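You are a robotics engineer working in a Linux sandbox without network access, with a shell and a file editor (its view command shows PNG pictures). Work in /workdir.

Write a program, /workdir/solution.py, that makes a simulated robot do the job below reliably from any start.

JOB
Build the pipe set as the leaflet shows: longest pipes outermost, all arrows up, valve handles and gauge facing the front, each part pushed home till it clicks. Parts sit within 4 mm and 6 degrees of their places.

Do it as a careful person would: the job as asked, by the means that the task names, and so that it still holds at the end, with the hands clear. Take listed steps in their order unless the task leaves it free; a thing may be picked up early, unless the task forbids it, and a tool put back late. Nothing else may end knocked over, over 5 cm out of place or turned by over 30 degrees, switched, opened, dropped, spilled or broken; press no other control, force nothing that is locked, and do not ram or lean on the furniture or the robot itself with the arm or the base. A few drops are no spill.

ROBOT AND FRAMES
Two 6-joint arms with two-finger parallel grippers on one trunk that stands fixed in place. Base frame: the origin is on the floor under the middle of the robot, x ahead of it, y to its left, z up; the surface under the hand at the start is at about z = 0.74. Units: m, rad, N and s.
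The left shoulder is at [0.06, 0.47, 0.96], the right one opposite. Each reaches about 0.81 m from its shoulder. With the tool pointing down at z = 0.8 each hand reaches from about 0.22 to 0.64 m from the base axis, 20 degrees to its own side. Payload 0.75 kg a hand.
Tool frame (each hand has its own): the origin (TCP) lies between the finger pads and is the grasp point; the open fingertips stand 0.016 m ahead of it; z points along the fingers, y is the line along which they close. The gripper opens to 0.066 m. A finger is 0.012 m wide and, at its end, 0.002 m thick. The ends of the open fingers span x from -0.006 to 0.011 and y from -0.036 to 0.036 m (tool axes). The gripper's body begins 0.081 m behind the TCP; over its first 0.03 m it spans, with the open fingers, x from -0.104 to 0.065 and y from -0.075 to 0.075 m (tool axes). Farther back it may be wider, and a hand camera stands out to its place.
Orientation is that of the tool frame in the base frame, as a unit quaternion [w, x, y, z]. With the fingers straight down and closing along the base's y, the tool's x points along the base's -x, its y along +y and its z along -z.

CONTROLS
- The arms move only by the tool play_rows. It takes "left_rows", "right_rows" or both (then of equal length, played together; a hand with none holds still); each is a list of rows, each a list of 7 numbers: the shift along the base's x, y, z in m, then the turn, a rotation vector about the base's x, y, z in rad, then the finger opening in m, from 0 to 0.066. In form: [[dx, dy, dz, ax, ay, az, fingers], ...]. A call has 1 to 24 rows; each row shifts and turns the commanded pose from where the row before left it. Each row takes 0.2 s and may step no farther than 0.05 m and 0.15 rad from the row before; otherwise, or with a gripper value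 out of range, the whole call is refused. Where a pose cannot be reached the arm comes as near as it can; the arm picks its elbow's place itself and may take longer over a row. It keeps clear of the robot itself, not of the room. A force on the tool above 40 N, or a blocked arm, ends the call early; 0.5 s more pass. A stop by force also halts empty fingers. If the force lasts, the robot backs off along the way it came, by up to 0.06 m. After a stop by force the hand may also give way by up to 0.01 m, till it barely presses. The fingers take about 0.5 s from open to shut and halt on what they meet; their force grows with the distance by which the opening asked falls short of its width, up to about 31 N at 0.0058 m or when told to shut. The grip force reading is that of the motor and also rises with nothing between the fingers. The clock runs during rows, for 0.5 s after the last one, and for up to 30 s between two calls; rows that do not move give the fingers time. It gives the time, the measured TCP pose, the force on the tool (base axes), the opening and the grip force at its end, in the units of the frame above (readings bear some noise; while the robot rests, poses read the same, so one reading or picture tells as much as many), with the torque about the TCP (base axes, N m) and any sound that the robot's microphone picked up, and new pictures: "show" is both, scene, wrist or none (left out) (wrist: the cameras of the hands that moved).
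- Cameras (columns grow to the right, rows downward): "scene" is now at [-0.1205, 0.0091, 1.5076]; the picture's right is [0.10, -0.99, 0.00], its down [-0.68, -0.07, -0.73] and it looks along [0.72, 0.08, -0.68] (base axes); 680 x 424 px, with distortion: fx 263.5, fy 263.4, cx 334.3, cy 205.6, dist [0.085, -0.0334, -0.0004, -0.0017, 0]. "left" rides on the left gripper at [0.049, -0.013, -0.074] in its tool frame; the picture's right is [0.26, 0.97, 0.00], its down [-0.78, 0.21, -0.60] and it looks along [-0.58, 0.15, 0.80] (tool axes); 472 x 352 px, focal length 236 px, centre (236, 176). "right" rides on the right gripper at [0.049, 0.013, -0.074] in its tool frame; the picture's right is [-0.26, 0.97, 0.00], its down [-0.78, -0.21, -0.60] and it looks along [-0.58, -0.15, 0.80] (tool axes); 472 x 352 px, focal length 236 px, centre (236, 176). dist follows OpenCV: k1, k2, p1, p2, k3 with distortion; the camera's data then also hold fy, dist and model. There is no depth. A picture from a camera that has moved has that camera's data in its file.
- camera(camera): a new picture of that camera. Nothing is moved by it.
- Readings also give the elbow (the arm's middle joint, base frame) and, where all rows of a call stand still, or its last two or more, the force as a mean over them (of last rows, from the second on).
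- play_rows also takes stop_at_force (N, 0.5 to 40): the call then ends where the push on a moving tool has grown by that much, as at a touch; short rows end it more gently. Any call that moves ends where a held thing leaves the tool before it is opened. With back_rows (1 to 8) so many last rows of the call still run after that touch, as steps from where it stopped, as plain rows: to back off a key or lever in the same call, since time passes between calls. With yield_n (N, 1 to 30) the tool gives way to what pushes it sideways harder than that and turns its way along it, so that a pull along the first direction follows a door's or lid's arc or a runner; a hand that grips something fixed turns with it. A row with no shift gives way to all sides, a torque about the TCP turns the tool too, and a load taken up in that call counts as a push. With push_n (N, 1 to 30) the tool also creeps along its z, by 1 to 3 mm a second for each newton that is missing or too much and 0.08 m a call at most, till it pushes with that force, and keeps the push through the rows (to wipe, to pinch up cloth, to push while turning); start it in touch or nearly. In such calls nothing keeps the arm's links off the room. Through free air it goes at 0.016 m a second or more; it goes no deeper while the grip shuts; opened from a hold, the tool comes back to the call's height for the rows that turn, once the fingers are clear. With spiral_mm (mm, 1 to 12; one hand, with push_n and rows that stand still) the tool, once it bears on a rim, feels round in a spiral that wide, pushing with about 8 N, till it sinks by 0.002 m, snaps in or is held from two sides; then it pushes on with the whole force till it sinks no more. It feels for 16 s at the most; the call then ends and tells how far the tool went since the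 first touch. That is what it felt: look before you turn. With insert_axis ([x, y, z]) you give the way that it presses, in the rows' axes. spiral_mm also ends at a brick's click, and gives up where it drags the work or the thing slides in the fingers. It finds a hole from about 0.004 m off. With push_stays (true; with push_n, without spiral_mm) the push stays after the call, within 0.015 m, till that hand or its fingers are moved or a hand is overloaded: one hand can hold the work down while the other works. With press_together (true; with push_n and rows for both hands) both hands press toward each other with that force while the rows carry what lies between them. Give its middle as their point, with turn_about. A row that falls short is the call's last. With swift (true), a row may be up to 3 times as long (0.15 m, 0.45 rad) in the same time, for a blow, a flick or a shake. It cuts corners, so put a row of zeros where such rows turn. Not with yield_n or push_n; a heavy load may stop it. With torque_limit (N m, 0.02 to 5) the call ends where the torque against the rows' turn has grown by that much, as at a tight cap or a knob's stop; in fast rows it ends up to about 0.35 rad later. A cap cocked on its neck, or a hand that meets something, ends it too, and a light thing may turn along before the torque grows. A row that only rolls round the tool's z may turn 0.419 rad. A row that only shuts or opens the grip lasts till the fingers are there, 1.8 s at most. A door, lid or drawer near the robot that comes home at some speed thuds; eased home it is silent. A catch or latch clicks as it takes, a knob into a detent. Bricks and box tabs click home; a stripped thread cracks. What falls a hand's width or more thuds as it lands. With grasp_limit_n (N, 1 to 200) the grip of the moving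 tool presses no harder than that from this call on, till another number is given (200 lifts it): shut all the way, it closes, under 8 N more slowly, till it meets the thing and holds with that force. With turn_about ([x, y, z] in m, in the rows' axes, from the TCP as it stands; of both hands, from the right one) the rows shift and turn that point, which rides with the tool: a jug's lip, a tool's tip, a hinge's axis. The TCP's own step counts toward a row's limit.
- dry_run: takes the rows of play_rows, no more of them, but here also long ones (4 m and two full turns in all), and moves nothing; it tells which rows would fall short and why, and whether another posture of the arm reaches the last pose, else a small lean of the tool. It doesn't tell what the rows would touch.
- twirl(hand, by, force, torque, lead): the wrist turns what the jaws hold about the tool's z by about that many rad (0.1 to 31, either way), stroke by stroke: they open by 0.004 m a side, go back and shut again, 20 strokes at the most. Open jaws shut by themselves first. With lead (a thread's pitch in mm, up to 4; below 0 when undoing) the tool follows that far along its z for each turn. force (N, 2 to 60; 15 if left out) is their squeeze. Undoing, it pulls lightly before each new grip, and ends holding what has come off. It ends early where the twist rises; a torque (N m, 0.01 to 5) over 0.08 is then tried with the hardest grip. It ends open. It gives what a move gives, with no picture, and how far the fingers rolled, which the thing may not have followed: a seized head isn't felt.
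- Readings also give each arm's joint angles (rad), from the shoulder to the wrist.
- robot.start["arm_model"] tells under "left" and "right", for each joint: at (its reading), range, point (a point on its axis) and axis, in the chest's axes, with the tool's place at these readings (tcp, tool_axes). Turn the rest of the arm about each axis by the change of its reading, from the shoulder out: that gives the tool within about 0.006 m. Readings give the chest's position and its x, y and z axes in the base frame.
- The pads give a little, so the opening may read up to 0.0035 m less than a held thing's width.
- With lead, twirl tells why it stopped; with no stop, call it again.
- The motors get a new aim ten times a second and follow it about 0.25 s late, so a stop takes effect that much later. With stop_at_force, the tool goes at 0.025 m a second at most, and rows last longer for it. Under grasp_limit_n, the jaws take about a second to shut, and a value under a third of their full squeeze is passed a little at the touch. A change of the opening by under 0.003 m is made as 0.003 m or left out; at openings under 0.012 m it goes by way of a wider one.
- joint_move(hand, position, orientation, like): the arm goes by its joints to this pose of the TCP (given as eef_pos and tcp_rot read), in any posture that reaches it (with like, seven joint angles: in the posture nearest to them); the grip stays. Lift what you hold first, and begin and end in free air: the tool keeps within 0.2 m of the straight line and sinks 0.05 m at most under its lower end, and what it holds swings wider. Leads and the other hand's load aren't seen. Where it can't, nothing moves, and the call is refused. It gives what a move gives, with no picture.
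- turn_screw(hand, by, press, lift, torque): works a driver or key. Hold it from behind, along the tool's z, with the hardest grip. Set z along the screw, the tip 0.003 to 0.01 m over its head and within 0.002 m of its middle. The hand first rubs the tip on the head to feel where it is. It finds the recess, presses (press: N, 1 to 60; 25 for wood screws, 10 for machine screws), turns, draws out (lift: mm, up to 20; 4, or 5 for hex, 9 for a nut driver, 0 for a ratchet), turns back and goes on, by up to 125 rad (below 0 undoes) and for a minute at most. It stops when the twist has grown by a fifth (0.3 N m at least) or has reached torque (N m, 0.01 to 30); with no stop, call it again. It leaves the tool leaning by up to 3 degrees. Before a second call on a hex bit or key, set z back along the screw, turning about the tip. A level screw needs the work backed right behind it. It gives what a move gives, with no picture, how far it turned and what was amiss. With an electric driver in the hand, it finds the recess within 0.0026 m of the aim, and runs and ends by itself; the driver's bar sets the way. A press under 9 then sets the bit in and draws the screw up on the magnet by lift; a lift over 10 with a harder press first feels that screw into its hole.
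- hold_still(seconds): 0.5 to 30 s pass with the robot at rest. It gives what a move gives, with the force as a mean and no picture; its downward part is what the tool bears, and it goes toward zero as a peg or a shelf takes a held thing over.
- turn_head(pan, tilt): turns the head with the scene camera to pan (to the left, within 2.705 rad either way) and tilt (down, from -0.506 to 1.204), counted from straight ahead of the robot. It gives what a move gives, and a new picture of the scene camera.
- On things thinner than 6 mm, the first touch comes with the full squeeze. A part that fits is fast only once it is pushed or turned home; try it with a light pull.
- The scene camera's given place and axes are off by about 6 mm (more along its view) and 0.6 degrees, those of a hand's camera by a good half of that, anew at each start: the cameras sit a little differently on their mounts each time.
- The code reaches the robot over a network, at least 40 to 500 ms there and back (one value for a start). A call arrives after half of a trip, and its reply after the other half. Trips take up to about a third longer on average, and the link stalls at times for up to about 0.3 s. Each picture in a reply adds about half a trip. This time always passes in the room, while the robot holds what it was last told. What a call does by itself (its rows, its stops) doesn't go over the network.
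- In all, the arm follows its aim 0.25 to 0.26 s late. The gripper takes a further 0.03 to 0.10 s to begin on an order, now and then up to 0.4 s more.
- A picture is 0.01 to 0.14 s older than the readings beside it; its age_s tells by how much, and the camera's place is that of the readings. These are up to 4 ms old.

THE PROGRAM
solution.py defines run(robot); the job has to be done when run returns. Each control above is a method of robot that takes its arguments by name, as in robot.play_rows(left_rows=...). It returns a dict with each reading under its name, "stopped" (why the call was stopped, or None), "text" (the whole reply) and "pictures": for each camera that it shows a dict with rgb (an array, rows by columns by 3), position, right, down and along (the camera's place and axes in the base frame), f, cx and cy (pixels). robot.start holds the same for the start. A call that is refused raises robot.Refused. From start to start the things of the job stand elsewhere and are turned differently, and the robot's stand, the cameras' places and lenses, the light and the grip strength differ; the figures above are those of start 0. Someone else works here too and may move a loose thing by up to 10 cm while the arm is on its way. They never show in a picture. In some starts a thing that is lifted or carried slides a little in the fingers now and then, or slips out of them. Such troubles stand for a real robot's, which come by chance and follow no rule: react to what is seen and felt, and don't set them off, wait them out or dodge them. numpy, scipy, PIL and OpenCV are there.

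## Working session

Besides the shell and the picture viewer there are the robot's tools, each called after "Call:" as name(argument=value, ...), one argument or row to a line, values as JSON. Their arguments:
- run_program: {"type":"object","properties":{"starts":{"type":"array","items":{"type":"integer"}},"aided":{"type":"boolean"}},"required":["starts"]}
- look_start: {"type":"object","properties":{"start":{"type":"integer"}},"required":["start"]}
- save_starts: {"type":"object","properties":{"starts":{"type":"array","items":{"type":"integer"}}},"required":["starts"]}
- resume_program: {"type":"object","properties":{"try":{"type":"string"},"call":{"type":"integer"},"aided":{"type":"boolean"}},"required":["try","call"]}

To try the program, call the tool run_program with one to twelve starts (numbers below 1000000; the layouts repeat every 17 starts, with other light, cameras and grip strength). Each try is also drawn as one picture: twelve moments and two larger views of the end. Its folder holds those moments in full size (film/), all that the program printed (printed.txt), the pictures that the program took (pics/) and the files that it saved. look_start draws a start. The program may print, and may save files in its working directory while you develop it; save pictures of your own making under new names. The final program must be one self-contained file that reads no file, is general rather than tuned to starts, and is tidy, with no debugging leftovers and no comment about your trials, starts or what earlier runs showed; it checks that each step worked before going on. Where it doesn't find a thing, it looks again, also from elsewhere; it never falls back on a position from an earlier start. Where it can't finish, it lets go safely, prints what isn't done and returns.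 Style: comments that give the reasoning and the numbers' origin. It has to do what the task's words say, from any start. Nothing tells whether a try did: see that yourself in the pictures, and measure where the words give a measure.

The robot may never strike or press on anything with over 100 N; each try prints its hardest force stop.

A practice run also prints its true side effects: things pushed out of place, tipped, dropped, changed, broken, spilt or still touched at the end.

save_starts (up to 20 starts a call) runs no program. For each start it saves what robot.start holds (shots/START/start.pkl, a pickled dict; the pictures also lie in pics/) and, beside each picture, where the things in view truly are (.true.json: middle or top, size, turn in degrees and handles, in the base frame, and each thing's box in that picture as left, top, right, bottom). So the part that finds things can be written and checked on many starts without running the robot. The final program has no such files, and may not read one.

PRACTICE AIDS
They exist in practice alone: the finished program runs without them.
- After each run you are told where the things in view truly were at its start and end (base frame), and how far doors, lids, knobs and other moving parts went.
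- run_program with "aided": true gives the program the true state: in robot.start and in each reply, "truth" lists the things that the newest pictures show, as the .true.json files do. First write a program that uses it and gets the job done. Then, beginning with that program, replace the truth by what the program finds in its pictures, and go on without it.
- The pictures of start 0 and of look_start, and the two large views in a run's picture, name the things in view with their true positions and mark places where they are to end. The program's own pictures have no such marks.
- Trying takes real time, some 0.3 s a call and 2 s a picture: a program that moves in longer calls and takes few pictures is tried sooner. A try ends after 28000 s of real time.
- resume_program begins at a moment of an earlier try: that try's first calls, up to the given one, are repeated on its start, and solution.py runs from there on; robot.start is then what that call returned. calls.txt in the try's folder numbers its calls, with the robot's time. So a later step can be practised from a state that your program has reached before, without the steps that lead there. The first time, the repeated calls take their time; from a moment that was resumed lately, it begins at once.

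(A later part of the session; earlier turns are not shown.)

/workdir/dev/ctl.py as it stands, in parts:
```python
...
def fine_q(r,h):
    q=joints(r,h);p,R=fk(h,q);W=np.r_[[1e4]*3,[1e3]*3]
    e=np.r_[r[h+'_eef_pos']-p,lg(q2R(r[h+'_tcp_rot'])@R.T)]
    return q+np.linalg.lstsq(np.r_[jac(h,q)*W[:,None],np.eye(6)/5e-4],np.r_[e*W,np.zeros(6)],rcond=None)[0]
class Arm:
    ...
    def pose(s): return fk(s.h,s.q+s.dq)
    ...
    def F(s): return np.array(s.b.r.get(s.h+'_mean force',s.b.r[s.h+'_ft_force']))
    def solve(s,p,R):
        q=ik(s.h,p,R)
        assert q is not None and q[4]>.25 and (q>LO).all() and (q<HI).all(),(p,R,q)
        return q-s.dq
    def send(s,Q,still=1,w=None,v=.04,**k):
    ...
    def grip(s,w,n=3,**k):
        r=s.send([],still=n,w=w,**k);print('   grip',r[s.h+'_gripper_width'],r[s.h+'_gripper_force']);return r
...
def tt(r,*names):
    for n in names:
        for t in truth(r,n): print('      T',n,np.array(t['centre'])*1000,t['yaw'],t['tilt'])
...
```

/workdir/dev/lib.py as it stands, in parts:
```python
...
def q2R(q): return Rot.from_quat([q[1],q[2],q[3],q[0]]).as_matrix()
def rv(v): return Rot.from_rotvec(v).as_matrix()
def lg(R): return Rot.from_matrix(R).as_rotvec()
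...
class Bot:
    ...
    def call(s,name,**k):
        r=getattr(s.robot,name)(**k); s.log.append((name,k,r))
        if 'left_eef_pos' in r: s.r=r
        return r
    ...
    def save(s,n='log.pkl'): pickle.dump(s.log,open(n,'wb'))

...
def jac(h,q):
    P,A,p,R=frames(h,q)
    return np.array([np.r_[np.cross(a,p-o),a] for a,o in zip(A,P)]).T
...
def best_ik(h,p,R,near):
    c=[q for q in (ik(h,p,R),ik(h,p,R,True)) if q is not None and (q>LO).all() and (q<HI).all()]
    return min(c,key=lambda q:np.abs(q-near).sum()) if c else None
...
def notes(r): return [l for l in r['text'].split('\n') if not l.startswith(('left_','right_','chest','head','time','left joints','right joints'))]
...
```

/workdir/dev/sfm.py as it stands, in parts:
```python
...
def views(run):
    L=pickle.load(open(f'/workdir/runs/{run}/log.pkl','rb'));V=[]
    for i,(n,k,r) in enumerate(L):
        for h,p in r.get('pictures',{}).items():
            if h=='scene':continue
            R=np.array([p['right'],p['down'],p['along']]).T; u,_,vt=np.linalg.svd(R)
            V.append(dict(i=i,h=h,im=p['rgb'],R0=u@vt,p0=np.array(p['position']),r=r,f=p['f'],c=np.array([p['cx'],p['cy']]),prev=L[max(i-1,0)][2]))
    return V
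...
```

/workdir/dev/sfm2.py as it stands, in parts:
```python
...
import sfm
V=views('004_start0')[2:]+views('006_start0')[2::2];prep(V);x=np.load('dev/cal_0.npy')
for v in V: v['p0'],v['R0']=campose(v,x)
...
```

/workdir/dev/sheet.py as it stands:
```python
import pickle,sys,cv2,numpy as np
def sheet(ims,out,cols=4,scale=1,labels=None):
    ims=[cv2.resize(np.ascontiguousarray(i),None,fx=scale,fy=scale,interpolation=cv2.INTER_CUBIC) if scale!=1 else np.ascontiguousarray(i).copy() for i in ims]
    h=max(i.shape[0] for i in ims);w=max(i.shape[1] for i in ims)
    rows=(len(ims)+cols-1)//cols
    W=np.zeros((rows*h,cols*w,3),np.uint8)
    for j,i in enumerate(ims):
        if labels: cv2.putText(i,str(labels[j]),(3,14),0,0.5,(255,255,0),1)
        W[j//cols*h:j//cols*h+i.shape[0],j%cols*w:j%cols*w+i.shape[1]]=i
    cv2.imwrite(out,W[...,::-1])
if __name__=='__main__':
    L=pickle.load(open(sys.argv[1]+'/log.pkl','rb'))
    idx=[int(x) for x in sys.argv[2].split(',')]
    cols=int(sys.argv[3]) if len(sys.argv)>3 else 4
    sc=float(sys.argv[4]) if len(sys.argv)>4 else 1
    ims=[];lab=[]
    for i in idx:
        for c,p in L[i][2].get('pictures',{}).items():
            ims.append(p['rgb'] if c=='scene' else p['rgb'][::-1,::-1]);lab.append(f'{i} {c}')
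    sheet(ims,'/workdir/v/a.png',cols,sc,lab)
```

View /workdir/v/a.png

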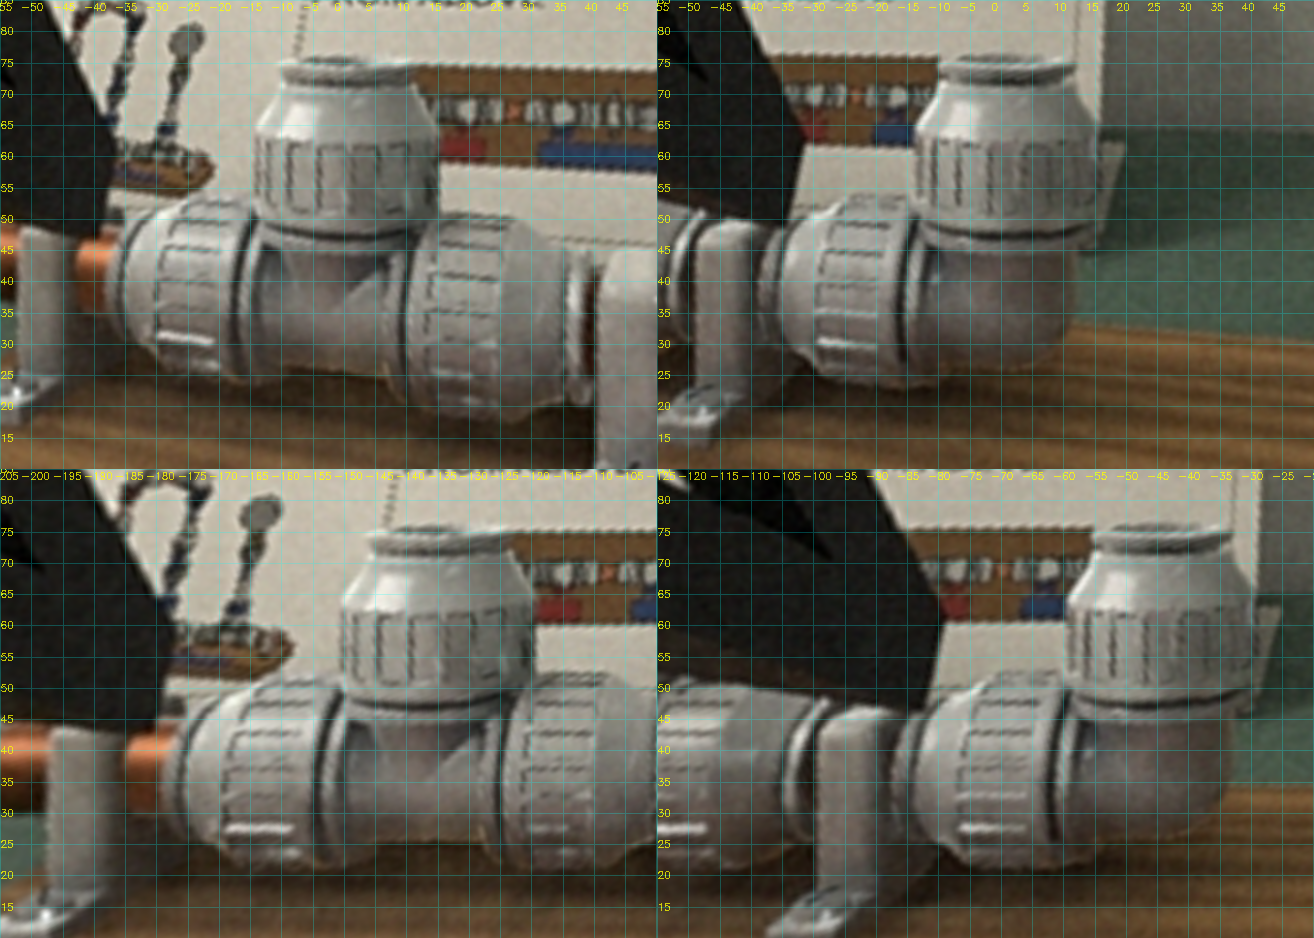

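```bash
cd /workdir; python3 dev/sheet.py runs/004_start0 3,6,10,13,24,26,28,31,33,36,38,40 4 1 && echo ok
```

```text
ok
```

View /workdir/v/a.png

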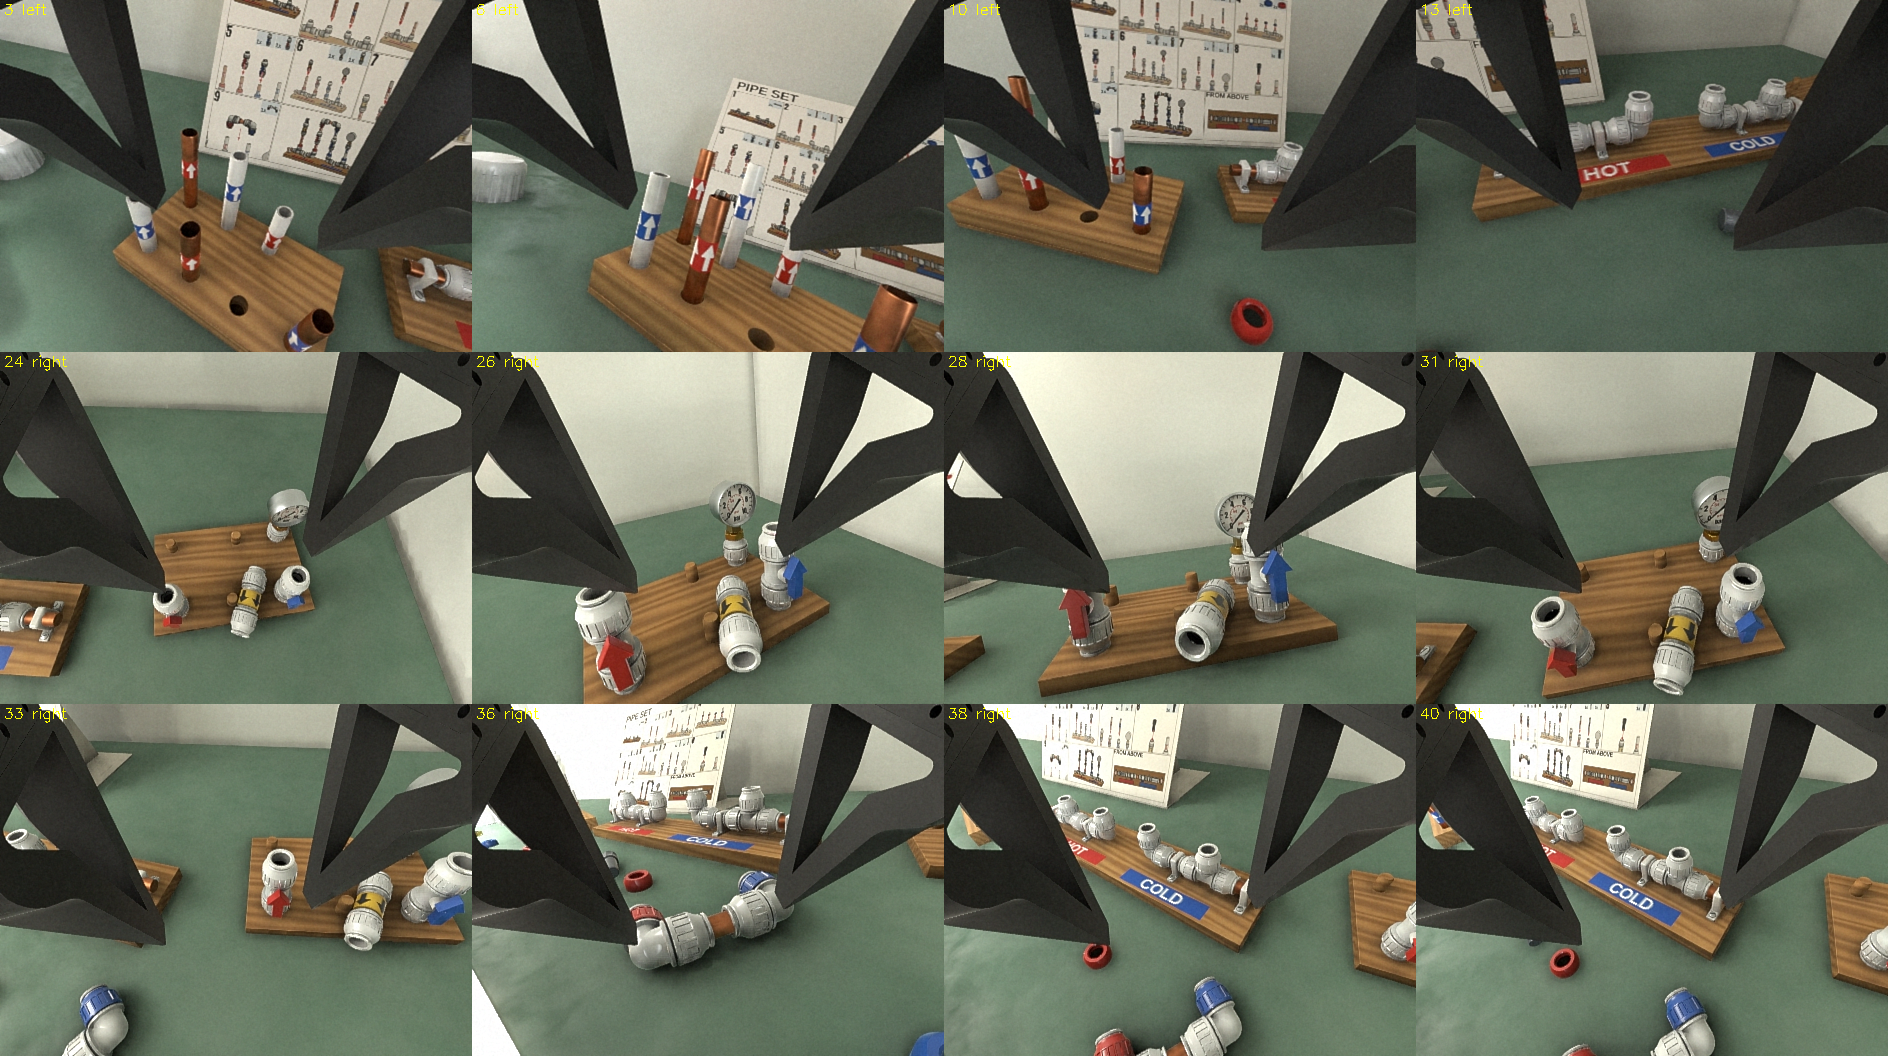

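```bash
cd /workdir; ls runs/008_start0; cat runs/008_start0/calls.txt | cut -c1-150 | head -40; cat runs/008_start0/printed.txt | head -60
```

```text
calls.txt
film
film.png
log.pkl
pics
printed.txt
solution.py
1 3.6 s play_rows
2 5.0 s play_rows
3 7.4 s play_rows
4 9.0 s play_rows
5 11.2 s play_rows
6 12.6 s play_rows
7 14.7 s play_rows
8 18.7 s play_rows
9 22.9 s play_rows
10 24.7 s play_rows
11 26.1 s play_rows
12 27.4 s play_rows
13 28.8 s play_rows
14 30.7 s play_rows
15 32.1 s play_rows
16 34.1 s play_rows
17 35.7 s play_rows
18 37.2 s play_rows
19 38.8 s play_rows
20 40.5 s play_rows
21 42.0 s play_rows
22 43.6 s play_rows
23 45.2 s play_rows
24 46.8 s play_rows
25 48.4 s play_rows
26 49.9 s play_rows
27 51.5 s play_rows
28 53.0 s play_rows
29 54.6 s play_rows
30 56.2 s play_rows
31 56.7 s camera
32 57.4 s camera
      err [-3.9  0.6  0.1] [-1.2  1.3 -0.4] [-13.6   3.1  -4.8   0.1  39.5   1.6]
   at 2 [479.5 436.1 900. ] err [-0.4 -2.2  0.3] [-0.3  0.1 -0.4] [ 2.2  1.  -1.4  5.   7.  -5.6] F [ 8.8  1.2 -3.5]
   ln 3 [463.3 452.3 852.8] err [-1.3  1.2 -2.1] [0.6 0.7 0.1] F [ 0.7 -0.6  2.8]
   at 4 [463.3 452.3 852.8] err [-0.5 -1.1  1.4] [-0.2 -0.1 -0.4] [ 0.3 -3.4  0.4  0.5  6.4 -3.8] F [ 7.   0.7 -4. ]
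   ln 5 [479.5 436.1 820. ] err [ 0.2  1.7 -0.6] [0.8 0.2 0.2] F [-6.2 -0.2  3.9]
   at 6 [479.5 436.1 820. ] err [-1.8 -0.4 -1.4] [-0.2  0.3  0.1] [-0.4  1.3  4.2  1.9  1.4  0.7] F [ 1.2 -0.9  2.5]
   grip 0.0136 31.2
      T red taped copper pipe [471. 436. 792.] -106.0 0
   ln 8 [479.5 436.1 920. ] err [ 4.7 -0.1  3.5] [-0.8 -0.9  0. ] F [-0.2  0.4 -5.1]
      T red taped copper pipe [479. 436. 897.] -106.0 1
   at 9 [523.6  74.6 928. ] err [ -7.3 -10.6  -6.9] [-1.5 -0.1 -2.2] [ 10.6   2.7  25.6  39.4 -52.7 -37.9] F [-7.7  8.1 -0.2]
   ln 10 [523.6  74.6 898. ] err [2.2 4.8 0.4] [ 0.2 -0.1  0.4] F [ 0.3 -0.5  3.8]
      err [-3.2 -2.7 -0.5] [ 0.2  0.2 -0.4] [ 6.9 -0.   0.3  1.4  3.4 -1.7]
      err [4.9 3.5 0.9] [-0.4 -0.3  0.6] [-10.    0.8  -1.7  -0.3  -6.6   1.8]
   at 13 [523.6  74.6 898. ] err [-4.3 -2.2 -1.4] [ 0.8  0.4 -0.7] [ 8.1  1.1 -2.3  1.3 14.5 -8.7] F [ 2.5 -2.4 -3.2]
      T red taped copper pipe [512.  74. 873.] -91.0 1
socket [517.1  76.5 815. ]
      err [3.8 0.9 2. ] [-0.9 -0.1  0.6] [-7.6  0.4 -3.9 10.1 -9.   0.3]
   at 15 [528.8  77.2 898. ] err [-3.  -1.1 -2.4] [ 0.9 -0.3 -0.9] [  7.1   0.    7.5 -13.7  -1.6  -3.7] F [2.3 0.  2.4]
      T red taped copper pipe [518.  77. 871.] -91.0 0
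1 [ 3.1  0.5 -1.9] [-0.9 -0.1  0.9] [-8.3  7.7  0.8] [  1.6   7.1 -24.2 -25.    9.8  32.3] [0.21, 0.04, -0.08]
2 [-1.9 -1.6 -8.6] [ 0.3  0.2 -0.6] [ 0.4 -0.3  2.8] [ 10.1   5.6  -3.6 -36.8   4.1  29.7] [-0.17, -0.02, 0.01]
3 [  1.2   2.8 -11.6] [-0.3  0.1  0.4] [-1.4  1.1  3.5] [  3.9   9.6  -9.4 -42.    7.4  43.2] [-0.06, -0.04, -0.04]
4 [  1.9   2.6 -11.6] [-0.4 -0.1  0.6] [-1.8  1.9  6.7] [  3.6  14.5  -5.5 -39.7   2.2  40.3] [0.19, 0.21, 0.03]
5 [  3.1   2.  -11.4] [-0.6 -0.5  0.5] [-2.2  1.6  8.9] [  4.1  19.5  -3.4 -37.9   3.9  41.8] [0.21, 0.24, 0.0]
6 [  4.5   1.4 -11.4] [-1.  -0.9  0.5] [-1.   1.1 10.6] [  4.8  23.8  -0.1 -36.7   4.9  40.1] [0.18, 0.15, -0.03]
7 [  6.2   0.6 -11.5] [-1.3 -1.3  0.5] [-1.2  1.2 12.3] [  5.5  27.3   3.5 -35.3   7.5  39.4] [0.18, 0.2, -0.01]
8 [  7.5  -0.6 -11.8] [-1.7 -1.9  0.5] [-0.8  1.3 13.4] [  5.6  31.4   4.4 -32.4  14.1  36.9] [0.04, 0.19, 0.06]
9 [  8.9  -1.5 -11.8] [-1.9 -2.4  0.2] [-1.4  1.2 15.3] [  5.7  35.4   7.8 -30.5  15.7  41.4] [0.09, 0.21, 0.04]
10 [ 10.3  -2.3 -12.1] [-2.2 -2.8  0.3] [ 0.2  0.8 16.6] [  6.1  39.2  10.2 -27.8  18.3  39. ] [0.08, 0.19, 0.04]
11 [ 11.6  -2.7 -12.3] [-2.5 -3.1  0.3] [-0.3  1.  18.3] [  7.   44.1  11.9 -26.6  19.7  37.3] [0.05, 0.2, -0.02]
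12 [ 13.   -3.6 -12.5] [-2.8 -3.6  0.3] [-0.6  1.7 19.4] [  7.3  48.   14.7 -23.9  22.   37.2] [0.06, 0.19, -0.02]
13 [ 14.7  -4.  -13. ] [-3.1 -4.   0.3] [-0.3  1.4 20.7] [  8.3  51.4  16.9 -19.7  25.   33.2] [0.07, 0.2, -0.01]
14 [ 15.6  -4.6 -13.5] [-3.4 -4.2  0.4] [ 0.5  1.3 21.8] [  8.6  56.   18.5 -19.1  25.1  31.5] [0.04, 0.16, 0.03]
15 [ 17.6  -4.7 -14.1] [-4.1 -4.2  0.4] [-1.1  1.4 22.5] [ 14.2  60.   20.7 -43.1  30.3  50.6] [-0.04, 0.16, 0.12]
      T red taped copper pipe [536.  73. 862.] -89.0 16
      T riser board [509.  32. 777.] -94.0 0
```

```bash
cd /workdir; cat > solution.py <<'E'
import sys; sys.path.insert(0,'/workdir/dev')
from ctl import *
def run(robot):
    b=Bot(robot);x=np.load('/workdir/dev/cal_0.npy').reshape(2,-1)
    L=Arm(b,'left',x[0,:6]);Z=np.array([0,0,1.]);nm='red taped copper pipe';L.w=0
    try:
        p0,R0=L.pose()
        for k in range(2):
            r=b.call('play_rows',left_rows=[[0]*7]*4,push_n=25,spiral_mm=4,insert_axis=[0,0,-1],show='both')
            pp,RR=L.pose();print(r['time_s'],(pp-p0)*1000,np.degrees(lg(RR@R0.T)),L.F,notes(r),r['stopped'],[k for k in r if k not in robot.start]);tt(r,nm,'riser board')
    finally: b.save()
E
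```

```text
(no output)
```

Call:
resume_program(
  try="008_start0",
  call=15,
  aided=true,
)

```text
start 0: the program ran to its end; ended at 57 s after 2 calls; force stops 0; side effects: set hot pipe is still touched; picture: runs/009_start0/film.png
truly, at the start (base frame, m): riser board middle [0.509, 0.032, 0.777], turned -94.0 degrees; red taped copper pipe middle [0.473, 0.438, 0.792], turned -109.0 degrees; blue taped copper pipe middle [0.441, 0.343, 0.786], turned -109.0 degrees; long copper pipe middle [0.55, 0.465, 0.804], turned -109.0 degrees; long plastic pipe middle [0.534, 0.417, 0.804], turned -109.0 degrees; red collet cover middle [0.368, 0.263, 0.747], turned 143.0 degrees; red collet cover middle [0.368, -0.039, 0.747], turned -54.0 degrees; blue collet cover middle [0.348, 0.456, 0.747], turned 124.0 degrees; blue collet cover middle [0.316, -0.276, 0.747], turned 38.0 degrees; red service valve middle [0.51, -0.298, 0.79], turned -82.0 degrees; blue service valve middle [0.53, -0.432, 0.79], turned -82.0 degrees; check valve middle [0.523, -0.385, 0.767], turned 76.0 degrees; push-on gauge middle [0.619, -0.429, 0.803], turned -82.0 degrees; red taped plastic pipe middle [0.518, 0.37, 0.786], turned -109.0 degrees; blue taped plastic pipe middle [0.489, 0.485, 0.792], turned -109.0 degrees; grey blanking plug middle [0.379, 0.029, 0.749], turned 173.0 degrees
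truly, at the end (base frame, m): riser board middle [0.518, 0.025, 0.777], turned -94.0 degrees; red taped copper pipe middle [0.527, 0.07, 0.836], turned -90.0 degrees; blue taped copper pipe middle [0.44, 0.342, 0.786], turned -108.0 degrees; long copper pipe middle [0.548, 0.464, 0.804], turned -108.0 degrees; long plastic pipe middle [0.532, 0.417, 0.804], turned -108.0 degrees; red collet cover middle [0.368, 0.263, 0.747], turned 143.0 degrees; red collet cover middle [0.368, -0.039, 0.747], turned -54.0 degrees; blue collet cover middle [0.348, 0.456, 0.747], turned 124.0 degrees; blue collet cover middle [0.316, -0.276, 0.747], turned 38.0 degrees; red service valve middle [0.51, -0.298, 0.79], turned -82.0 degrees; blue service valve middle [0.53, -0.432, 0.79], turned -82.0 degrees; check valve middle [0.523, -0.385, 0.767], turned 76.0 degrees; push-on gauge middle [0.619, -0.429, 0.803], turned -82.0 degrees; red taped plastic pipe middle [0.517, 0.369, 0.786], turned -108.0 degrees; blue taped plastic pipe middle [0.487, 0.484, 0.792], turned -108.0 degrees; grey blanking plug middle [0.379, 0.029, 0.749], turned 173.0 degrees
37.5 [  6.   -5.7 -30.7] [-2.  -2.9  0.2] [-0.6  1.   9.1] ['the left tool went since the first touch: [0.0054, -0.0049, -0.019]', 'stopped in row 4 (left hand): it sank and bears again, or is held from two sides; the commanded pose is now the measured one'] stopped in row 4 (left hand): it sank and bears again, or is held from two sides; the commanded pose is now the measured one ['left_mean force', 'right_mean force', 'the left tool went since the first touch', 'stopped in row 4 (left hand)']
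      T red taped copper pipe [524.  72. 842.] -90.0 2
      T riser board [514.  28. 777.] -94.0 0
56.8 [  8.9  -6.3 -37.5] [-4.1 -5.2 -1. ] [-0.1 -0.1  9.4] ['the left tool went since the first touch: [0.0004, 0.0, -0.0013]'] None ['left_mean force', 'right_mean force', 'the left tool went since the first touch']
      T red taped copper pipe [527.  70. 836.] -90.0 1
      T riser board [518.  25. 777.] -94.0 0
```

```bash
cd /workdir; python3 dev/sheet.py runs/009_start0 0,1,2 4 1; python3 -c "
import pickle
L=pickle.load(open('runs/009_start0/log.pkl','rb'))
print(L[2][2]['text'])
print([t for t in L[2][2]['truth'] if 'red taped cop' in t['name']])
"; cat runs/009_start0/calls.txt | tail -3
```

```text
time_s: 56.8
left_eef_pos: [0.5243, 0.0651, 0.8535]
left_tcp_rot: [0.341, 0.311, 0.885, -0.067]
left_ft_force: [3.2, -6.9, 8.4]
left_mean force: [-0.09, -0.07, 9.42]
left_torque: [-0.06, 0.03, 0.09]
left_gripper_width: 0.0134
left_gripper_force: 31.3
left_joint angles: [0.768, 0.663, 0.0, 1.449, -0.445, 0.367, 0.456]
left_elbow: [0.2269, 0.309, 1.16]
right_eef_pos: [0.3561, -0.2183, 1.0361]
right_tcp_rot: [-0.008, -0.003, 1.0, -0.008]
right_ft_force: [0.1, -0.6, 0.0]
right_mean force: [-0.17, -0.27, 0.06]
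right_torque: [0.03, -0.03, 0.04]
right_gripper_width: 0.066
right_gripper_force: 0.1
right_joint angles: [0.705, 0.115, 0.0, 1.508, -0.002, 1.543, 0.696]
right_elbow: [0.131, -0.4091, 1.251]
left joints allow a turn about the tool's z of: [3.491, -2.443]
the left tool went since the first touch: [0.0004, 0.0, -0.0013]
chest position: [-0.0003, 0.0002, 0.9601]
chest axes: [[1.0, 0.0, 0.0002], [0.0, 1.0, 0.0], [-0.0002, 0.0, 1.0]]
head pan, tilt: [0.105, 0.754]
[{'name': 'red taped copper pipe', 'centre': [0.527, 0.07, 0.836], 'size': [0.015, 0.015, 0.094], 'yaw': -90.0, 'tilt': 1, 'foot_top_z': [0.789, 0.883]}]
15 32.1 s play_rows
16 37.5 s play_rows
17 56.8 s play_rows
```

View /workdir/v/a.png

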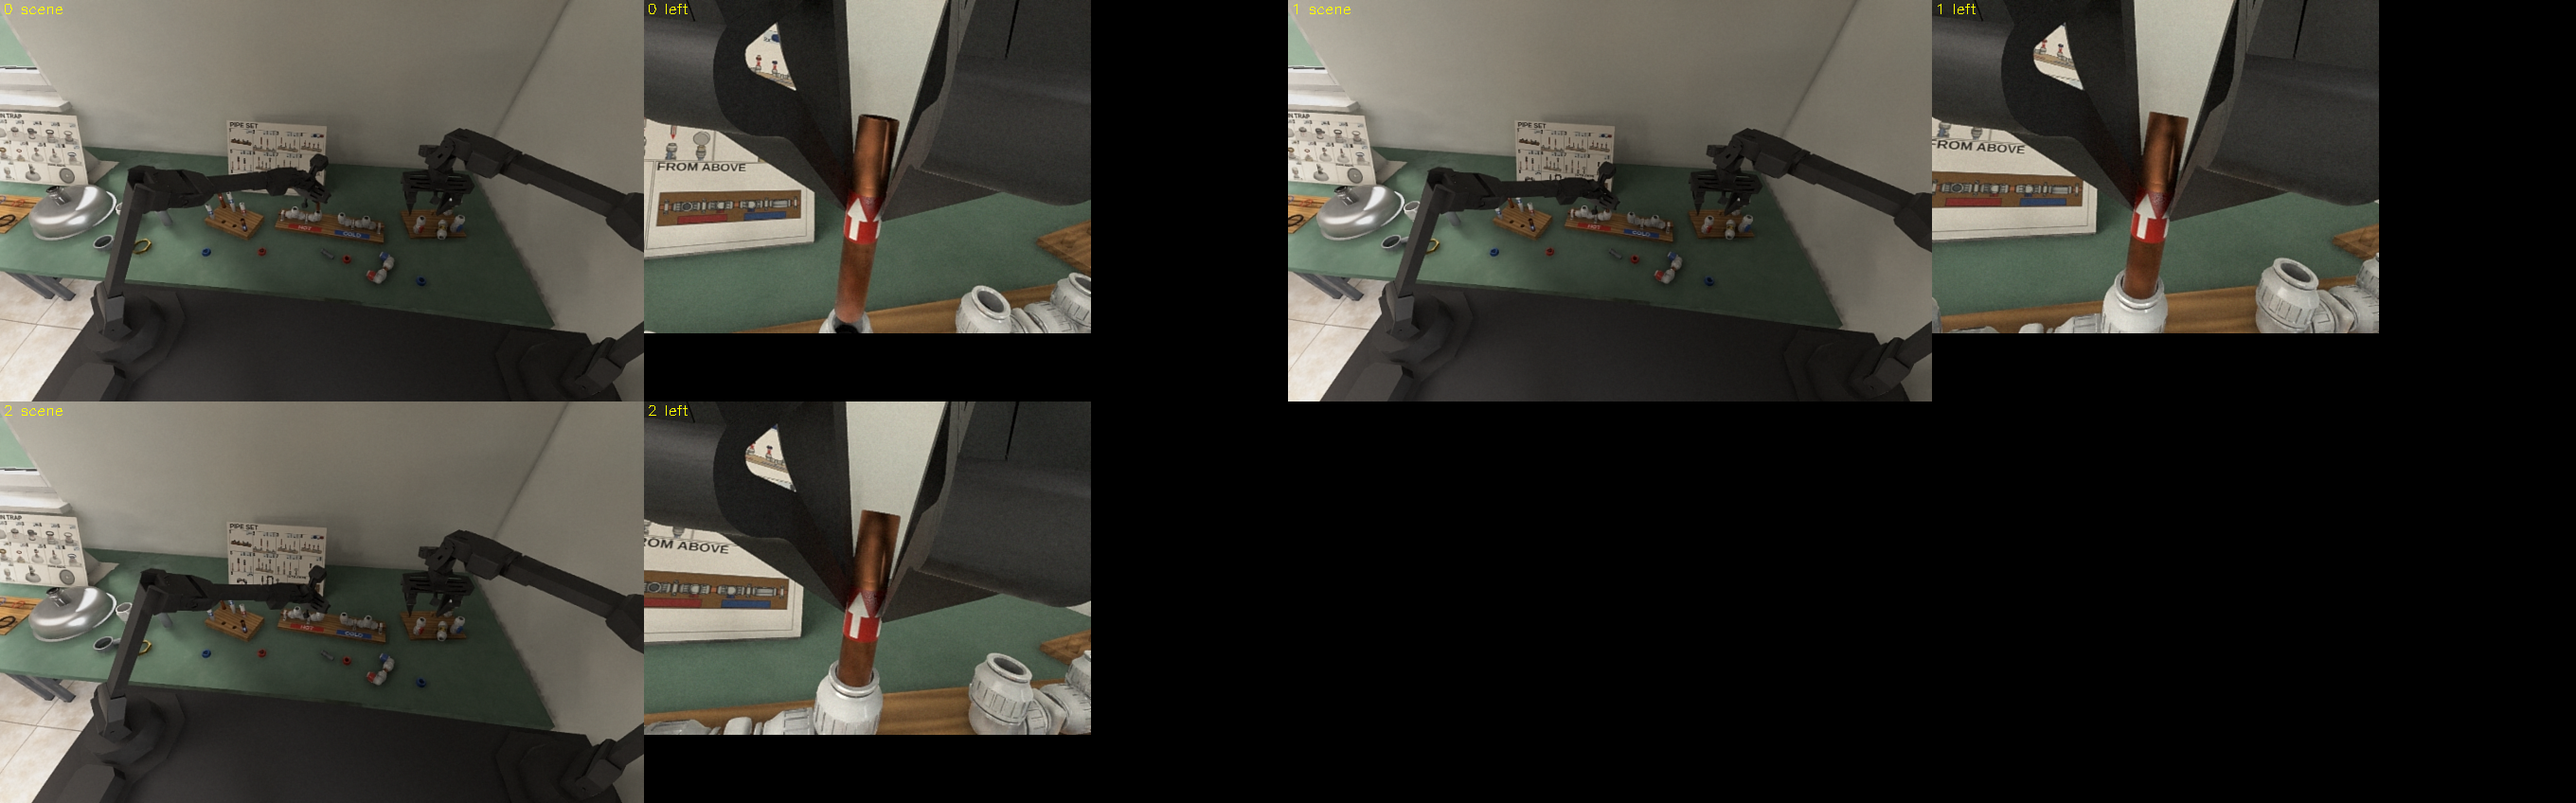

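```bash
cd /workdir; cat > solution.py <<'E'
import sys; sys.path.insert(0,'/workdir/dev')
from ctl import *
def run(robot):
    b=Bot(robot);x=np.load('/workdir/dev/cal_0.npy').reshape(2,-1)
    L=Arm(b,'left',x[0,:6]);Z=np.array([0,0,1.]);nm='red taped copper pipe';L.w=0
    KP=np.array([100,140,110,15,20,15.])
    try:
        p0,R0=L.pose();q0=L.q
        dq=lambda F: jac('left',q0+L.dq).T@np.r_[F,0,0,0]/KP
        print(dq([0,0,-19])*1000)
        for k in range(1,16):
            L.send([L.solve(p0-Z*.0008*k,R0)+dq([0,0,-2.2*k])],still=2)
            pp,RR=L.pose();print(k,(pp-p0)*1000,np.degrees(lg(RR@R0.T)),L.F,(L.qc-L.q)*1000,b.r['left_torque'])
            if L.F[2]>32: break
        r=b.call('camera',camera='left');tt(r,nm,'riser board')
        L.send([L.q],still=2);L.grip(.04,show='wrist');tt(b.r,nm,'riser board')
    finally: b.save()
E
```

```text
(no output)
```

Call:
resume_program(
  try="009_start0",
  call=16,
  aided=true,
)

```text
start 0: the program ran to its end; ended at 67 s after 18 calls; force stops 1, the hardest at 40 N; side effects: none; picture: runs/010_start0/film.png
truly, at the start (base frame, m): riser board middle [0.509, 0.032, 0.777], turned -94.0 degrees; red taped copper pipe middle [0.473, 0.438, 0.792], turned -109.0 degrees; blue taped copper pipe middle [0.441, 0.343, 0.786], turned -109.0 degrees; long copper pipe middle [0.55, 0.465, 0.804], turned -109.0 degrees; long plastic pipe middle [0.534, 0.417, 0.804], turned -109.0 degrees; red collet cover middle [0.368, 0.263, 0.747], turned 143.0 degrees; red collet cover middle [0.368, -0.039, 0.747], turned -54.0 degrees; blue collet cover middle [0.348, 0.456, 0.747], turned 124.0 degrees; blue collet cover middle [0.316, -0.276, 0.747], turned 38.0 degrees; red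 service valve middle [0.51, -0.298, 0.79], turned -82.0 degrees; blue service valve middle [0.53, -0.432, 0.79], turned -82.0 degrees; check valve middle [0.523, -0.385, 0.767], turned 76.0 degrees; push-on gauge middle [0.619, -0.429, 0.803], turned -82.0 degrees; red taped plastic pipe middle [0.518, 0.37, 0.786], turned -109.0 degrees; blue taped plastic pipe middle [0.489, 0.485, 0.792], turned -109.0 degrees; grey blanking plug middle [0.379, 0.029, 0.749], turned 173.0 degrees
truly, at the end (base frame, m): riser board middle [0.51, 0.034, 0.777], turned -93.0 degrees; red taped copper pipe middle [0.518, 0.079, 0.835], turned -88.0 degrees; blue taped copper pipe middle [0.44, 0.342, 0.786], turned -108.0 degrees; long copper pipe middle [0.548, 0.464, 0.804], turned -108.0 degrees; long plastic pipe middle [0.532, 0.417, 0.804], turned -108.0 degrees; red collet cover middle [0.368, 0.263, 0.747], turned 143.0 degrees; red collet cover middle [0.368, -0.039, 0.747], turned -54.0 degrees; blue collet cover middle [0.348, 0.456, 0.747], turned 124.0 degrees; blue collet cover middle [0.316, -0.276, 0.747], turned 38.0 degrees; red service valve middle [0.51, -0.298, 0.79], turned -82.0 degrees; blue service valve middle [0.53, -0.432, 0.79], turned -82.0 degrees; check valve middle [0.523, -0.385, 0.767], turned 76.0 degrees; push-on gauge middle [0.619, -0.429, 0.803], turned -82.0 degrees; red taped plastic pipe middle [0.517, 0.369, 0.786], turned -108.0 degrees; blue taped plastic pipe middle [0.487, 0.484, 0.792], turned -108.0 degrees; grey blanking plug middle [0.379, 0.029, 0.749], turned 173.0 degrees
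   7.5 -6.2  6.6  8.6] [-0.23, -0.22, 0.0]
2 [-3.2  3.2 -6. ] [0.8 0.8 0.3] [ 3.4 -3.4  6.1] [-1.2 20.   6.3 10.4 12.  -5.8] [-0.31, -0.29, -0.11]
3 [-3.7  3.5 -5.9] [0.9 1.1 0.4] [ 1.8 -1.8  8.8] [-1.  31.4 16.7  5.2 15.5  0.9] [-0.18, -0.15, 0.0]
4 [-3.7  3.9 -6. ] [0.8 1.2 0.5] [ 5.8 -4.8 13. ] [-0.2 43.  24.2  4.4 25.5  2.4] [-0.36, -0.23, -0.13]
5 [-4.   4.3 -6. ] [0.9 1.1 0.7] [ 7.5 -6.2 16.6] [-1.7 54.8 30.6 16.9 34.7 -7.2] [-0.54, -0.28, -0.17]
   NOTE 6 ['heard: snap'] None
6 [-4.5  4.9 -6.9] [1.  1.4 0.7] [ 7.8 -7.1 19.5] [-0.7 65.8 37.7 12.5 42.9 -0.6] [-0.5, -0.3, -0.05]
7 [-6.1  6.1 -8.5] [1.3 1.9 1. ] [ 9.9 -8.9 22.6] [-1.9 76.6 45.  13.6 43.2 -2.4] [-0.46, -0.17, 0.03]
8 [-6.9  6.8 -9.7] [1.2 2.2 1.3] [11.1 -9.5 26. ] [-1.5 87.7 50.8 12.4 52.  -4.8] [-0.71, -0.35, -0.09]
9 [-17.2  13.9 -32.2] [4.  4.6 1.3] [ 7.8 -7.4 24.5] [-7.4 77.2 39.1 18.6 38.8 -4.5] [-0.54, -0.22, -0.05]
   NOTE 10 ['stops so far: 1, the hardest at 40 N', 'stopped in row 3 (left hand): the force on the tool passed its limit at 40 N (the readings are from after the stop); the commanded pose is now the measured one'] stopped in row 3 (left hand): the force on the tool passed its limit at 40 N (the readings are from after the stop); the commanded pose is now the measured one
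10 [-25.8  22.3 -50.2] [5.6 6.9 1.9] [ 3.  -5.3 29.5] [-6.2 74.3 23.4  9.9 37.8 -2.9] [0.09, 0.11, 0.1]
   NOTE 11 ['stops so far: 1, the hardest at 40 N'] None
11 [-28.4  24.3 -52. ] [6.3 7.2 1.9] [ 7.  -5.5 -3.5] [-8.5 87.4 24.  19.3 41.3 -7.3] [0.11, 0.06, -0.04]
   NOTE 12 ['stops so far: 1, the hardest at 40 N'] None
12 [-31.7  27.5 -55.9] [6.9 7.9 2.1] [ 5.3 -4.2 -1.4] [-8.7 98.9 21.8 19.6 45.3 -5.8] [-0.06, -0.01, -0.1]
   NOTE 13 ['stops so far: 1, the hardest at 40 N'] None
13 [-37.   32.9 -61.9] [7.9 9.1 2.5] [ 3.8 -3.1 -0.2] [ -8.7 110.3  14.8  18.3  42.8  -5.8] [-0.05, -0.08, -0.15]
   NOTE 14 ['stops so far: 1, the hardest at 40 N'] None
14 [-41.1  37.8 -66.5] [9.  9.9 2.6] [ 2.1 -1.1  2.3] [ -9.1 121.5  11.2  22.7  40.6  -4.5] [0.09, 0.01, -0.06]
   NOTE 15 ['stops so far: 1, the hardest at 40 N'] None
15 [-46.8  43.4 -73.2] [ 9.8 11.1  3.2] [ 1.1 -0.1  2.7] [ -9.2 131.9   1.7  23.4  42.7 -11.6] [-0.08, -0.05, -0.08]
      T riser board [510.  34. 777.] -93.0 0
   NOTE 17 ['stops so far: 1, the hardest at 40 N'] None
   NOTE 18 ['stops so far: 1, the hardest at 40 N'] None
   grip 0.04 0.2
      T red taped copper pipe [518.  79. 835.] -88.0 0
      T riser board [510.  34. 777.] -93.0 0
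```

```bash
cd /workdir; cat > dev/stiff.py <<'E'
from ctl import *
np.set_printoptions(precision=2,suppress=True,linewidth=200)
import sys
def replay(run,h='left',n=None):
    L=pickle.load(open(f'/workdir/runs/{run}/log.pkl','rb'))
    r=L[0][2];p=np.array(r[h+'_eef_pos']);R=q2R(r[h+'_tcp_rot']);out=[]
    for name,k,r in L[1:n]:
        if name!='play_rows': continue
        for row in k.get(h+'_rows',[]): p=p+row[:3];R=rv(row[3:6])@R
        q=fine_q(r,h);qc=best_ik(h,p,R,q)
        F=np.r_[r.get(h+'_mean force',r[h+'_ft_force']),r[h+'_torque']]
        out.append(np.r_[q,qc-q,-jac(h,q).T@F])
    return np.array(out)
for run,n in (('010_start0',10),('008_start0',None)):
    A=replay(run,n=n)
    for a in A: print(np.round(a[6:12]*1000,1),a[12:])
    print([np.polyfit(A[:,6+j],A[:,12+j],1) for j in range(6)])
E
cd dev; python3 stiff.py
```

```text
[ 0.8 10.7 10.3 -8.1  3.8 10.8] [-0.48  1.82  1.88  0.04  0.96 -0.06]
[-1.2 18.7  9.1  8.6  9.2 -3.7] [-0.31  4.65  4.18  0.32  1.79 -0.  ]
[-1.  30.1 19.4  3.5 12.7  3. ] [-0.13  5.88  4.34  0.3   1.49 -0.06]
[-0.2 41.7 27.   2.7 22.6  4.5] [-0.01  9.11  7.59  0.58  2.87 -0.03]
[-1.6 53.5 33.4 15.2 31.9 -5.1] [-0.01 11.67  9.78  0.71  3.72 -0.08]
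[-0.7 64.5 40.5 10.9 40.1  1.4] [-0.19 13.48 11.1   0.75  4.12 -0.15]
[-1.8 75.3 47.8 12.  40.4 -0.4] [-0.1  15.53 12.96  0.84  4.69 -0.22]
[-1.5 86.4 53.6 10.8 49.1 -2.8] [-0.06 18.01 14.92  1.01  5.52 -0.21]
[-7.3 75.9 41.9 17.  35.9 -2.6] [-0.31 16.42 12.75  0.9   4.4  -0.18]
[array([ 5.61, -0.17]), array([210.03,   0.07]), array([279.12,   0.06]), array([34.32,  0.33]), array([98.63,  0.59]), array([ 4.65, -0.11])]
[  6.6 -15.6  15.2   6.9 -43.6 -12.3] [ 0.83 -0.43  2.46 -0.38  1.47 -0.05]
[ 16.5 -16.6  16.5   2.2 -50.6  -7. ] [ 0.86 -0.97  1.95 -0.21  1.38 -0.07]
[  1.8   6.   17.9  30.5 -45.4 -35.9] [-0.18  1.03  0.84 -0.34 -0.15 -0.09]
[  1.5 -14.6  17.6  29.9 -44.7 -32. ] [ 0.51 -0.79  1.67 -0.29  1.08 -0.05]
[ 11.1  10.8   1.2  51.1 -40.2 -52.6] [-0.4   0.58 -1.66  0.25 -0.97 -0.01]
[ -0.5   9.6  14.9  49.  -34.6 -53.1] [-0.16  1.2   1.08 -0.37  0.03 -0.1 ]
[  4.    8.1  14.9  39.9 -39.3 -41.4] [-0.3   1.33  0.93 -0.24 -0.04  0.01]
[  8.9 -17.8   7.4   5.  -43.   -4.3] [ 0.11 -1.99 -1.55  0.53  0.01  0.11]
[  6.6   2.9 -16.9 -40.2   0.4  39.7] [ 0.39 -0.69 -3.12 -0.04 -1.94  0.1 ]
[  1.9   7.7  -6.2 -34.7   2.1  38.2] [-0.13  2.16  1.45  0.16  0.31  0.07]
[  7.    7.7 -24.5 -29.    5.6  25.9] [ 0.97 -0.32 -2.77 -0.08 -1.8  -0.06]
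[  5.    6.9 -22.8 -35.8   5.3  36.4] [ 0.33 -0.66 -3.19 -0.04 -2.01  0.11]
[  8.9 -17.4  -4.3 -37.   -2.2  32.8] [ 0.02 -1.56 -0.12 -0.1   0.37 -0.11]
[  4.5   6.2 -18.4 -40.1  -0.3  32.5] [ 0.48 -0.45 -3.08 -0.15 -2.01 -0.07]
[  9.4   6.2  -7.9 -33.4   8.4  36.2] [0.85 1.51 1.33 0.3  0.39 0.06]
[  1.8   5.9 -21.5 -27.7   6.9  35.1] [ 0.18 -0.47 -3.04  0.   -1.95  0.16]
[ 10.3   4.5  -1.  -39.4   1.2  32.4] [ 0.02  1.87  1.36 -0.01  0.5  -0.09]
[  4.1   8.5  -6.8 -44.8   4.5  46. ] [-0.07  2.07  0.91  0.07  0.15  0.01]
[  3.8  13.4  -2.9 -42.5  -0.7  43.2] [ 0.2   3.59  1.53  0.16 -0.05  0.02]
[  4.4  18.4  -0.8 -40.8   1.   44.8] [-0.15  4.88  2.33  0.18  0.17  0.05]
[  5.   22.7   2.5 -39.7   2.1  43.2] [0.08 6.1  3.42 0.35 0.62 0.08]
[  5.7  26.3   6.  -38.3   4.7  42.6] [0.11 7.1  3.99 0.35 0.74 0.05]
[  5.8  30.4   7.  -35.6  11.3  40.1] [ 0.34  7.93  4.59  0.3   0.98 -0.08]
[  5.9  34.4  10.4 -33.7  12.8  44.8] [ 0.05  9.05  5.21  0.33  1.12 -0.04]
[  6.3  38.2  12.8 -31.1  15.5  42.4] [ 0.5  10.01  6.18  0.47  1.49 -0.04]
[  7.2  43.1  14.4 -30.   16.9  40.8] [ 0.36 11.03  6.71  0.49  1.64 -0.02]
[  7.5  47.   17.2 -27.4  19.1  40.7] [ 0.54 11.71  6.98  0.55  1.66 -0.01]
[  8.5  50.5  19.4 -23.3  22.2  36.8] [ 0.55 12.54  7.6   0.59  1.87 -0.01]
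[  8.8  55.   21.  -22.8  22.3  35.3] [ 0.85 13.35  8.27  0.65  2.1  -0.05]
[ 14.4  59.1  23.2 -46.9  27.5  54.5] [ 0.34 13.78  8.3   0.43  2.16 -0.16]
[array([37.92,  0.03]), array([222.39,   0.5 ]), array([192.32,   1.34]), array([-4.61,  0.04]), array([8.34, 0.35]), array([ 0.48, -0.02])]
```

```bash
cd /workdir/dev; cat > st2.py <<'E'
from ctl import *
np.set_printoptions(precision=2,suppress=True,linewidth=200)
def replay(run,h='left',n=None):
    L=pickle.load(open(f'/workdir/runs/{run}/log.pkl','rb'))
    r=L[0][2];p=np.array(r[h+'_eef_pos']);R=q2R(r[h+'_tcp_rot'])
    for i,(name,k,r) in enumerate(L[1:n]):
        if name!='play_rows' or h+'_rows' not in k: continue
        for row in k.get(h+'_rows',[]): p=p+row[:3];R=rv(row[3:6])@R
        q=fine_q(r,h);qc=best_ik(h,p,R,q)
        print(i+1,len(k[h+'_rows']),q,np.round((p-r[h+'_eef_pos'])*1000,1),np.round(lg(R@q2R(r[h+'_tcp_rot']).T)*1000),None if qc is None else np.round((qc-q)*1000),[n[:60] for n in notes(r)])
replay('008_start0',n=12);print()
replay('006_start0',n=22)
E
python3 st2.py
```

```text
1 14 [-0.12  0.16  2.08  0.73  0.74 -1.54] [2.9 1.5 2.4] [ 21. -36.   8.] [  7. -16.  15.   7. -44. -12.] []
2 2 [-0.11  0.15  2.09  0.74  0.71 -1.54] [ 3.  -1.3  2.3] [ 27. -37.   4.] [ 16. -17.  17.   2. -51.  -7.] []
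3 7 [-0.16  0.23  2.18  0.88  0.62 -1.78] [ 0.6  3.1 -6. ] [ 20. -17.  14.] [  2.   6.  18.  30. -45. -36.] []
4 2 [-0.17  0.23  2.19  0.91  0.63 -1.81] [2.9 3.7 1.9] [ 23. -34.  17.] [  2. -15.  18.  30. -45. -32.] []
5 6 [-0.11  0.35  2.15  1.02  0.54 -1.89] [ 5.8 -0.5 -3.1] [ 18. -29.   6.] [ 11.  11.   1.  51. -40. -53.] []
6 2 [-0.11  0.35  2.15  1.04  0.56 -1.91] [ 0.3  3.1 -6.1] [ 14. -13.  12.] [ -1.  10.  15.  49. -35. -53.] []
7 3 [-0.12  0.35  2.15  1.05  0.56 -1.92] [ 0.2  2.3 -6.2] [ 20. -11.  12.] [  4.   8.  15.  40. -39. -41.] []
8 12 [-0.12  0.12  2.05  0.7   0.75 -1.49] [5.3 0.5 6. ] [ 18. -43.  12.] [  9. -18.   7.   5. -43.  -4.] []
9 14 [ 0.79  0.57  1.35 -0.24  0.64  0.28] [ 4. -3.  6.] [ -2. -24.  13.] [  7.   3. -17. -40.   0.  40.] []
10 4 [ 0.77  0.6   1.37 -0.31  0.62  0.35] [ 3.   0.9 -1.2] [  6. -11.  17.] [  2.   8.  -6. -35.   2.  38.] []
11 2 [ 0.78  0.6   1.37 -0.3   0.62  0.34] [ 3.9 -4.8  5.2] [ -1. -20.   4.] [  7.   8. -25. -29.   6.  26.] []

2 8 [ 0.29 -0.11  1.91  0.01  1.29 -0.09] [-0.3  2.  -0.6] [ 13. -18.  -0.] [  5. -13.  16. -19. -18.   9.] []
3 4 [ 0.3  -0.24  2.29 -0.03  0.78 -0.14] [ 0.9 -0.7 -1.7] [ 19. -18.  -4.] [ 19.  -1.  10. -40. -20.  36.] []
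4 4 [ 0.28  0.14  1.83 -0.    1.22 -0.23] [ 4.3  0.8 -1.7] [ 19. -13.   2.] [  6.   8.  -5. -22. -12.  15.] []
5 10 [ 0.89 -0.3   2.46 -0.59  0.78  1.5 ] [-0.3 -0.8 -3.8] [3. 4. 6.] [ 5. 13.  3. -8. -6. 22.] []
6 13 [ 0.2   0.17  1.6  -0.    1.46 -0.55] [ 3.4  0.8 -1.2] [ 14. -25.  -3.] [  6.  -4.   9. -19. -27.   8.] []
7 7 [0.28 0.58 1.19 0.07 1.61 0.16] [ 2.7 -2.   0.5] [ 9. -9. -3.] [  7.   5. -13. -11.  -1.   5.] []
8 3 [0.29 0.52 1.16 0.09 1.7  0.02] [ 2.1  1.5 11.9] [  1. -33.  -9.] [  0. -24.  -6. -12.  -3.  -7.] []
9 8 [ 0.43  0.29  1.63 -0.07  1.16  0.88] [ 0.6 -0.6  4.8] [  1. -13.   7.] [  4. -10.  -0.  -8.  -1.  14.] []
10 4 [0.39 0.38 1.43 0.07 1.46 0.54] [ 3.9  1.4 -1.1] [ 5. -1. -2.] [ -4.  11. -14.  -6.   4.  -5.] []
11 7 [ 0.97 -0.14  2.23 -0.46  0.95  1.56] [ 0.1 -1.2 -2.1] [-4.  2.  9.] [ 1.  6.  1. -1. -7. 14.] []
12 5 [ 0.99  0.07  2.02 -0.4   0.71  1.26] [ 0.6 -5.8 -0.3] [ 0.  0. -5.] [  7.  13. -16.   0.   2.  -0.] []
13 6 [ 0.74  0.66  1.03 -0.03  1.41  1.05] [ 2.2 -1.4  2.1] [-4.  2. -4.] [ -2.   8. -22.   4.  11.  -5.] []
14 7 [ 0.62  0.43  1.37 -0.    1.23  0.18] [0.2 1.6 8.3] [  5. -27.   1.] [  5. -24.  12. -21. -10.  10.] []
15 4 [ 0.77  0.43  1.14 -0.03  1.58  0.65] [ 0.  -0.  10.1] [-12. -23.   3.] [  4. -21.   0. -10.  -5.   8.] []
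16 4 [0.7  0.72 0.65 0.07 1.97 0.39] [1.5 2.3 0.7] [  4. -10.  -9.] [ -1.  -8.  12. -12.  -8. -12.] []
17 7 [ 0.9   0.16  1.8  -0.11  1.08  0.66] [ 0.8 -1.2  1.4] [ -2. -17.   3.] [  7.  -4.   3. -16.  -9.  17.] []
18 8 [0.81 0.76 0.54 0.03 1.92 0.71] [ 0.6  1.3 -0.9] [ 5. -1.  2.] [-1. -5. 12. -5. -6. -1.] []
19 9 [ 1.07  0.07  2.07 -0.49  0.81  0.88] [ 0.6 -1.6  0.9] [ -4. -14.   0.] [  7.  -1.   3. -23.  -7.  26.] []
20 8 [ 0.59  0.14  1.95  0.19  0.71 -0.35] [ 4.6 -1.7 -0.8] [  4. -26.   4.] [  7.   6.  -2. -27. -26.  21.] []
21 6 [ 0.68  0.59  1.   -0.02  1.68 -0.1 ] [ 0.3 -2.3  0.1] [  8. -19.   2.] [  9.  -3.   4. -15. -12.  12.] []
```

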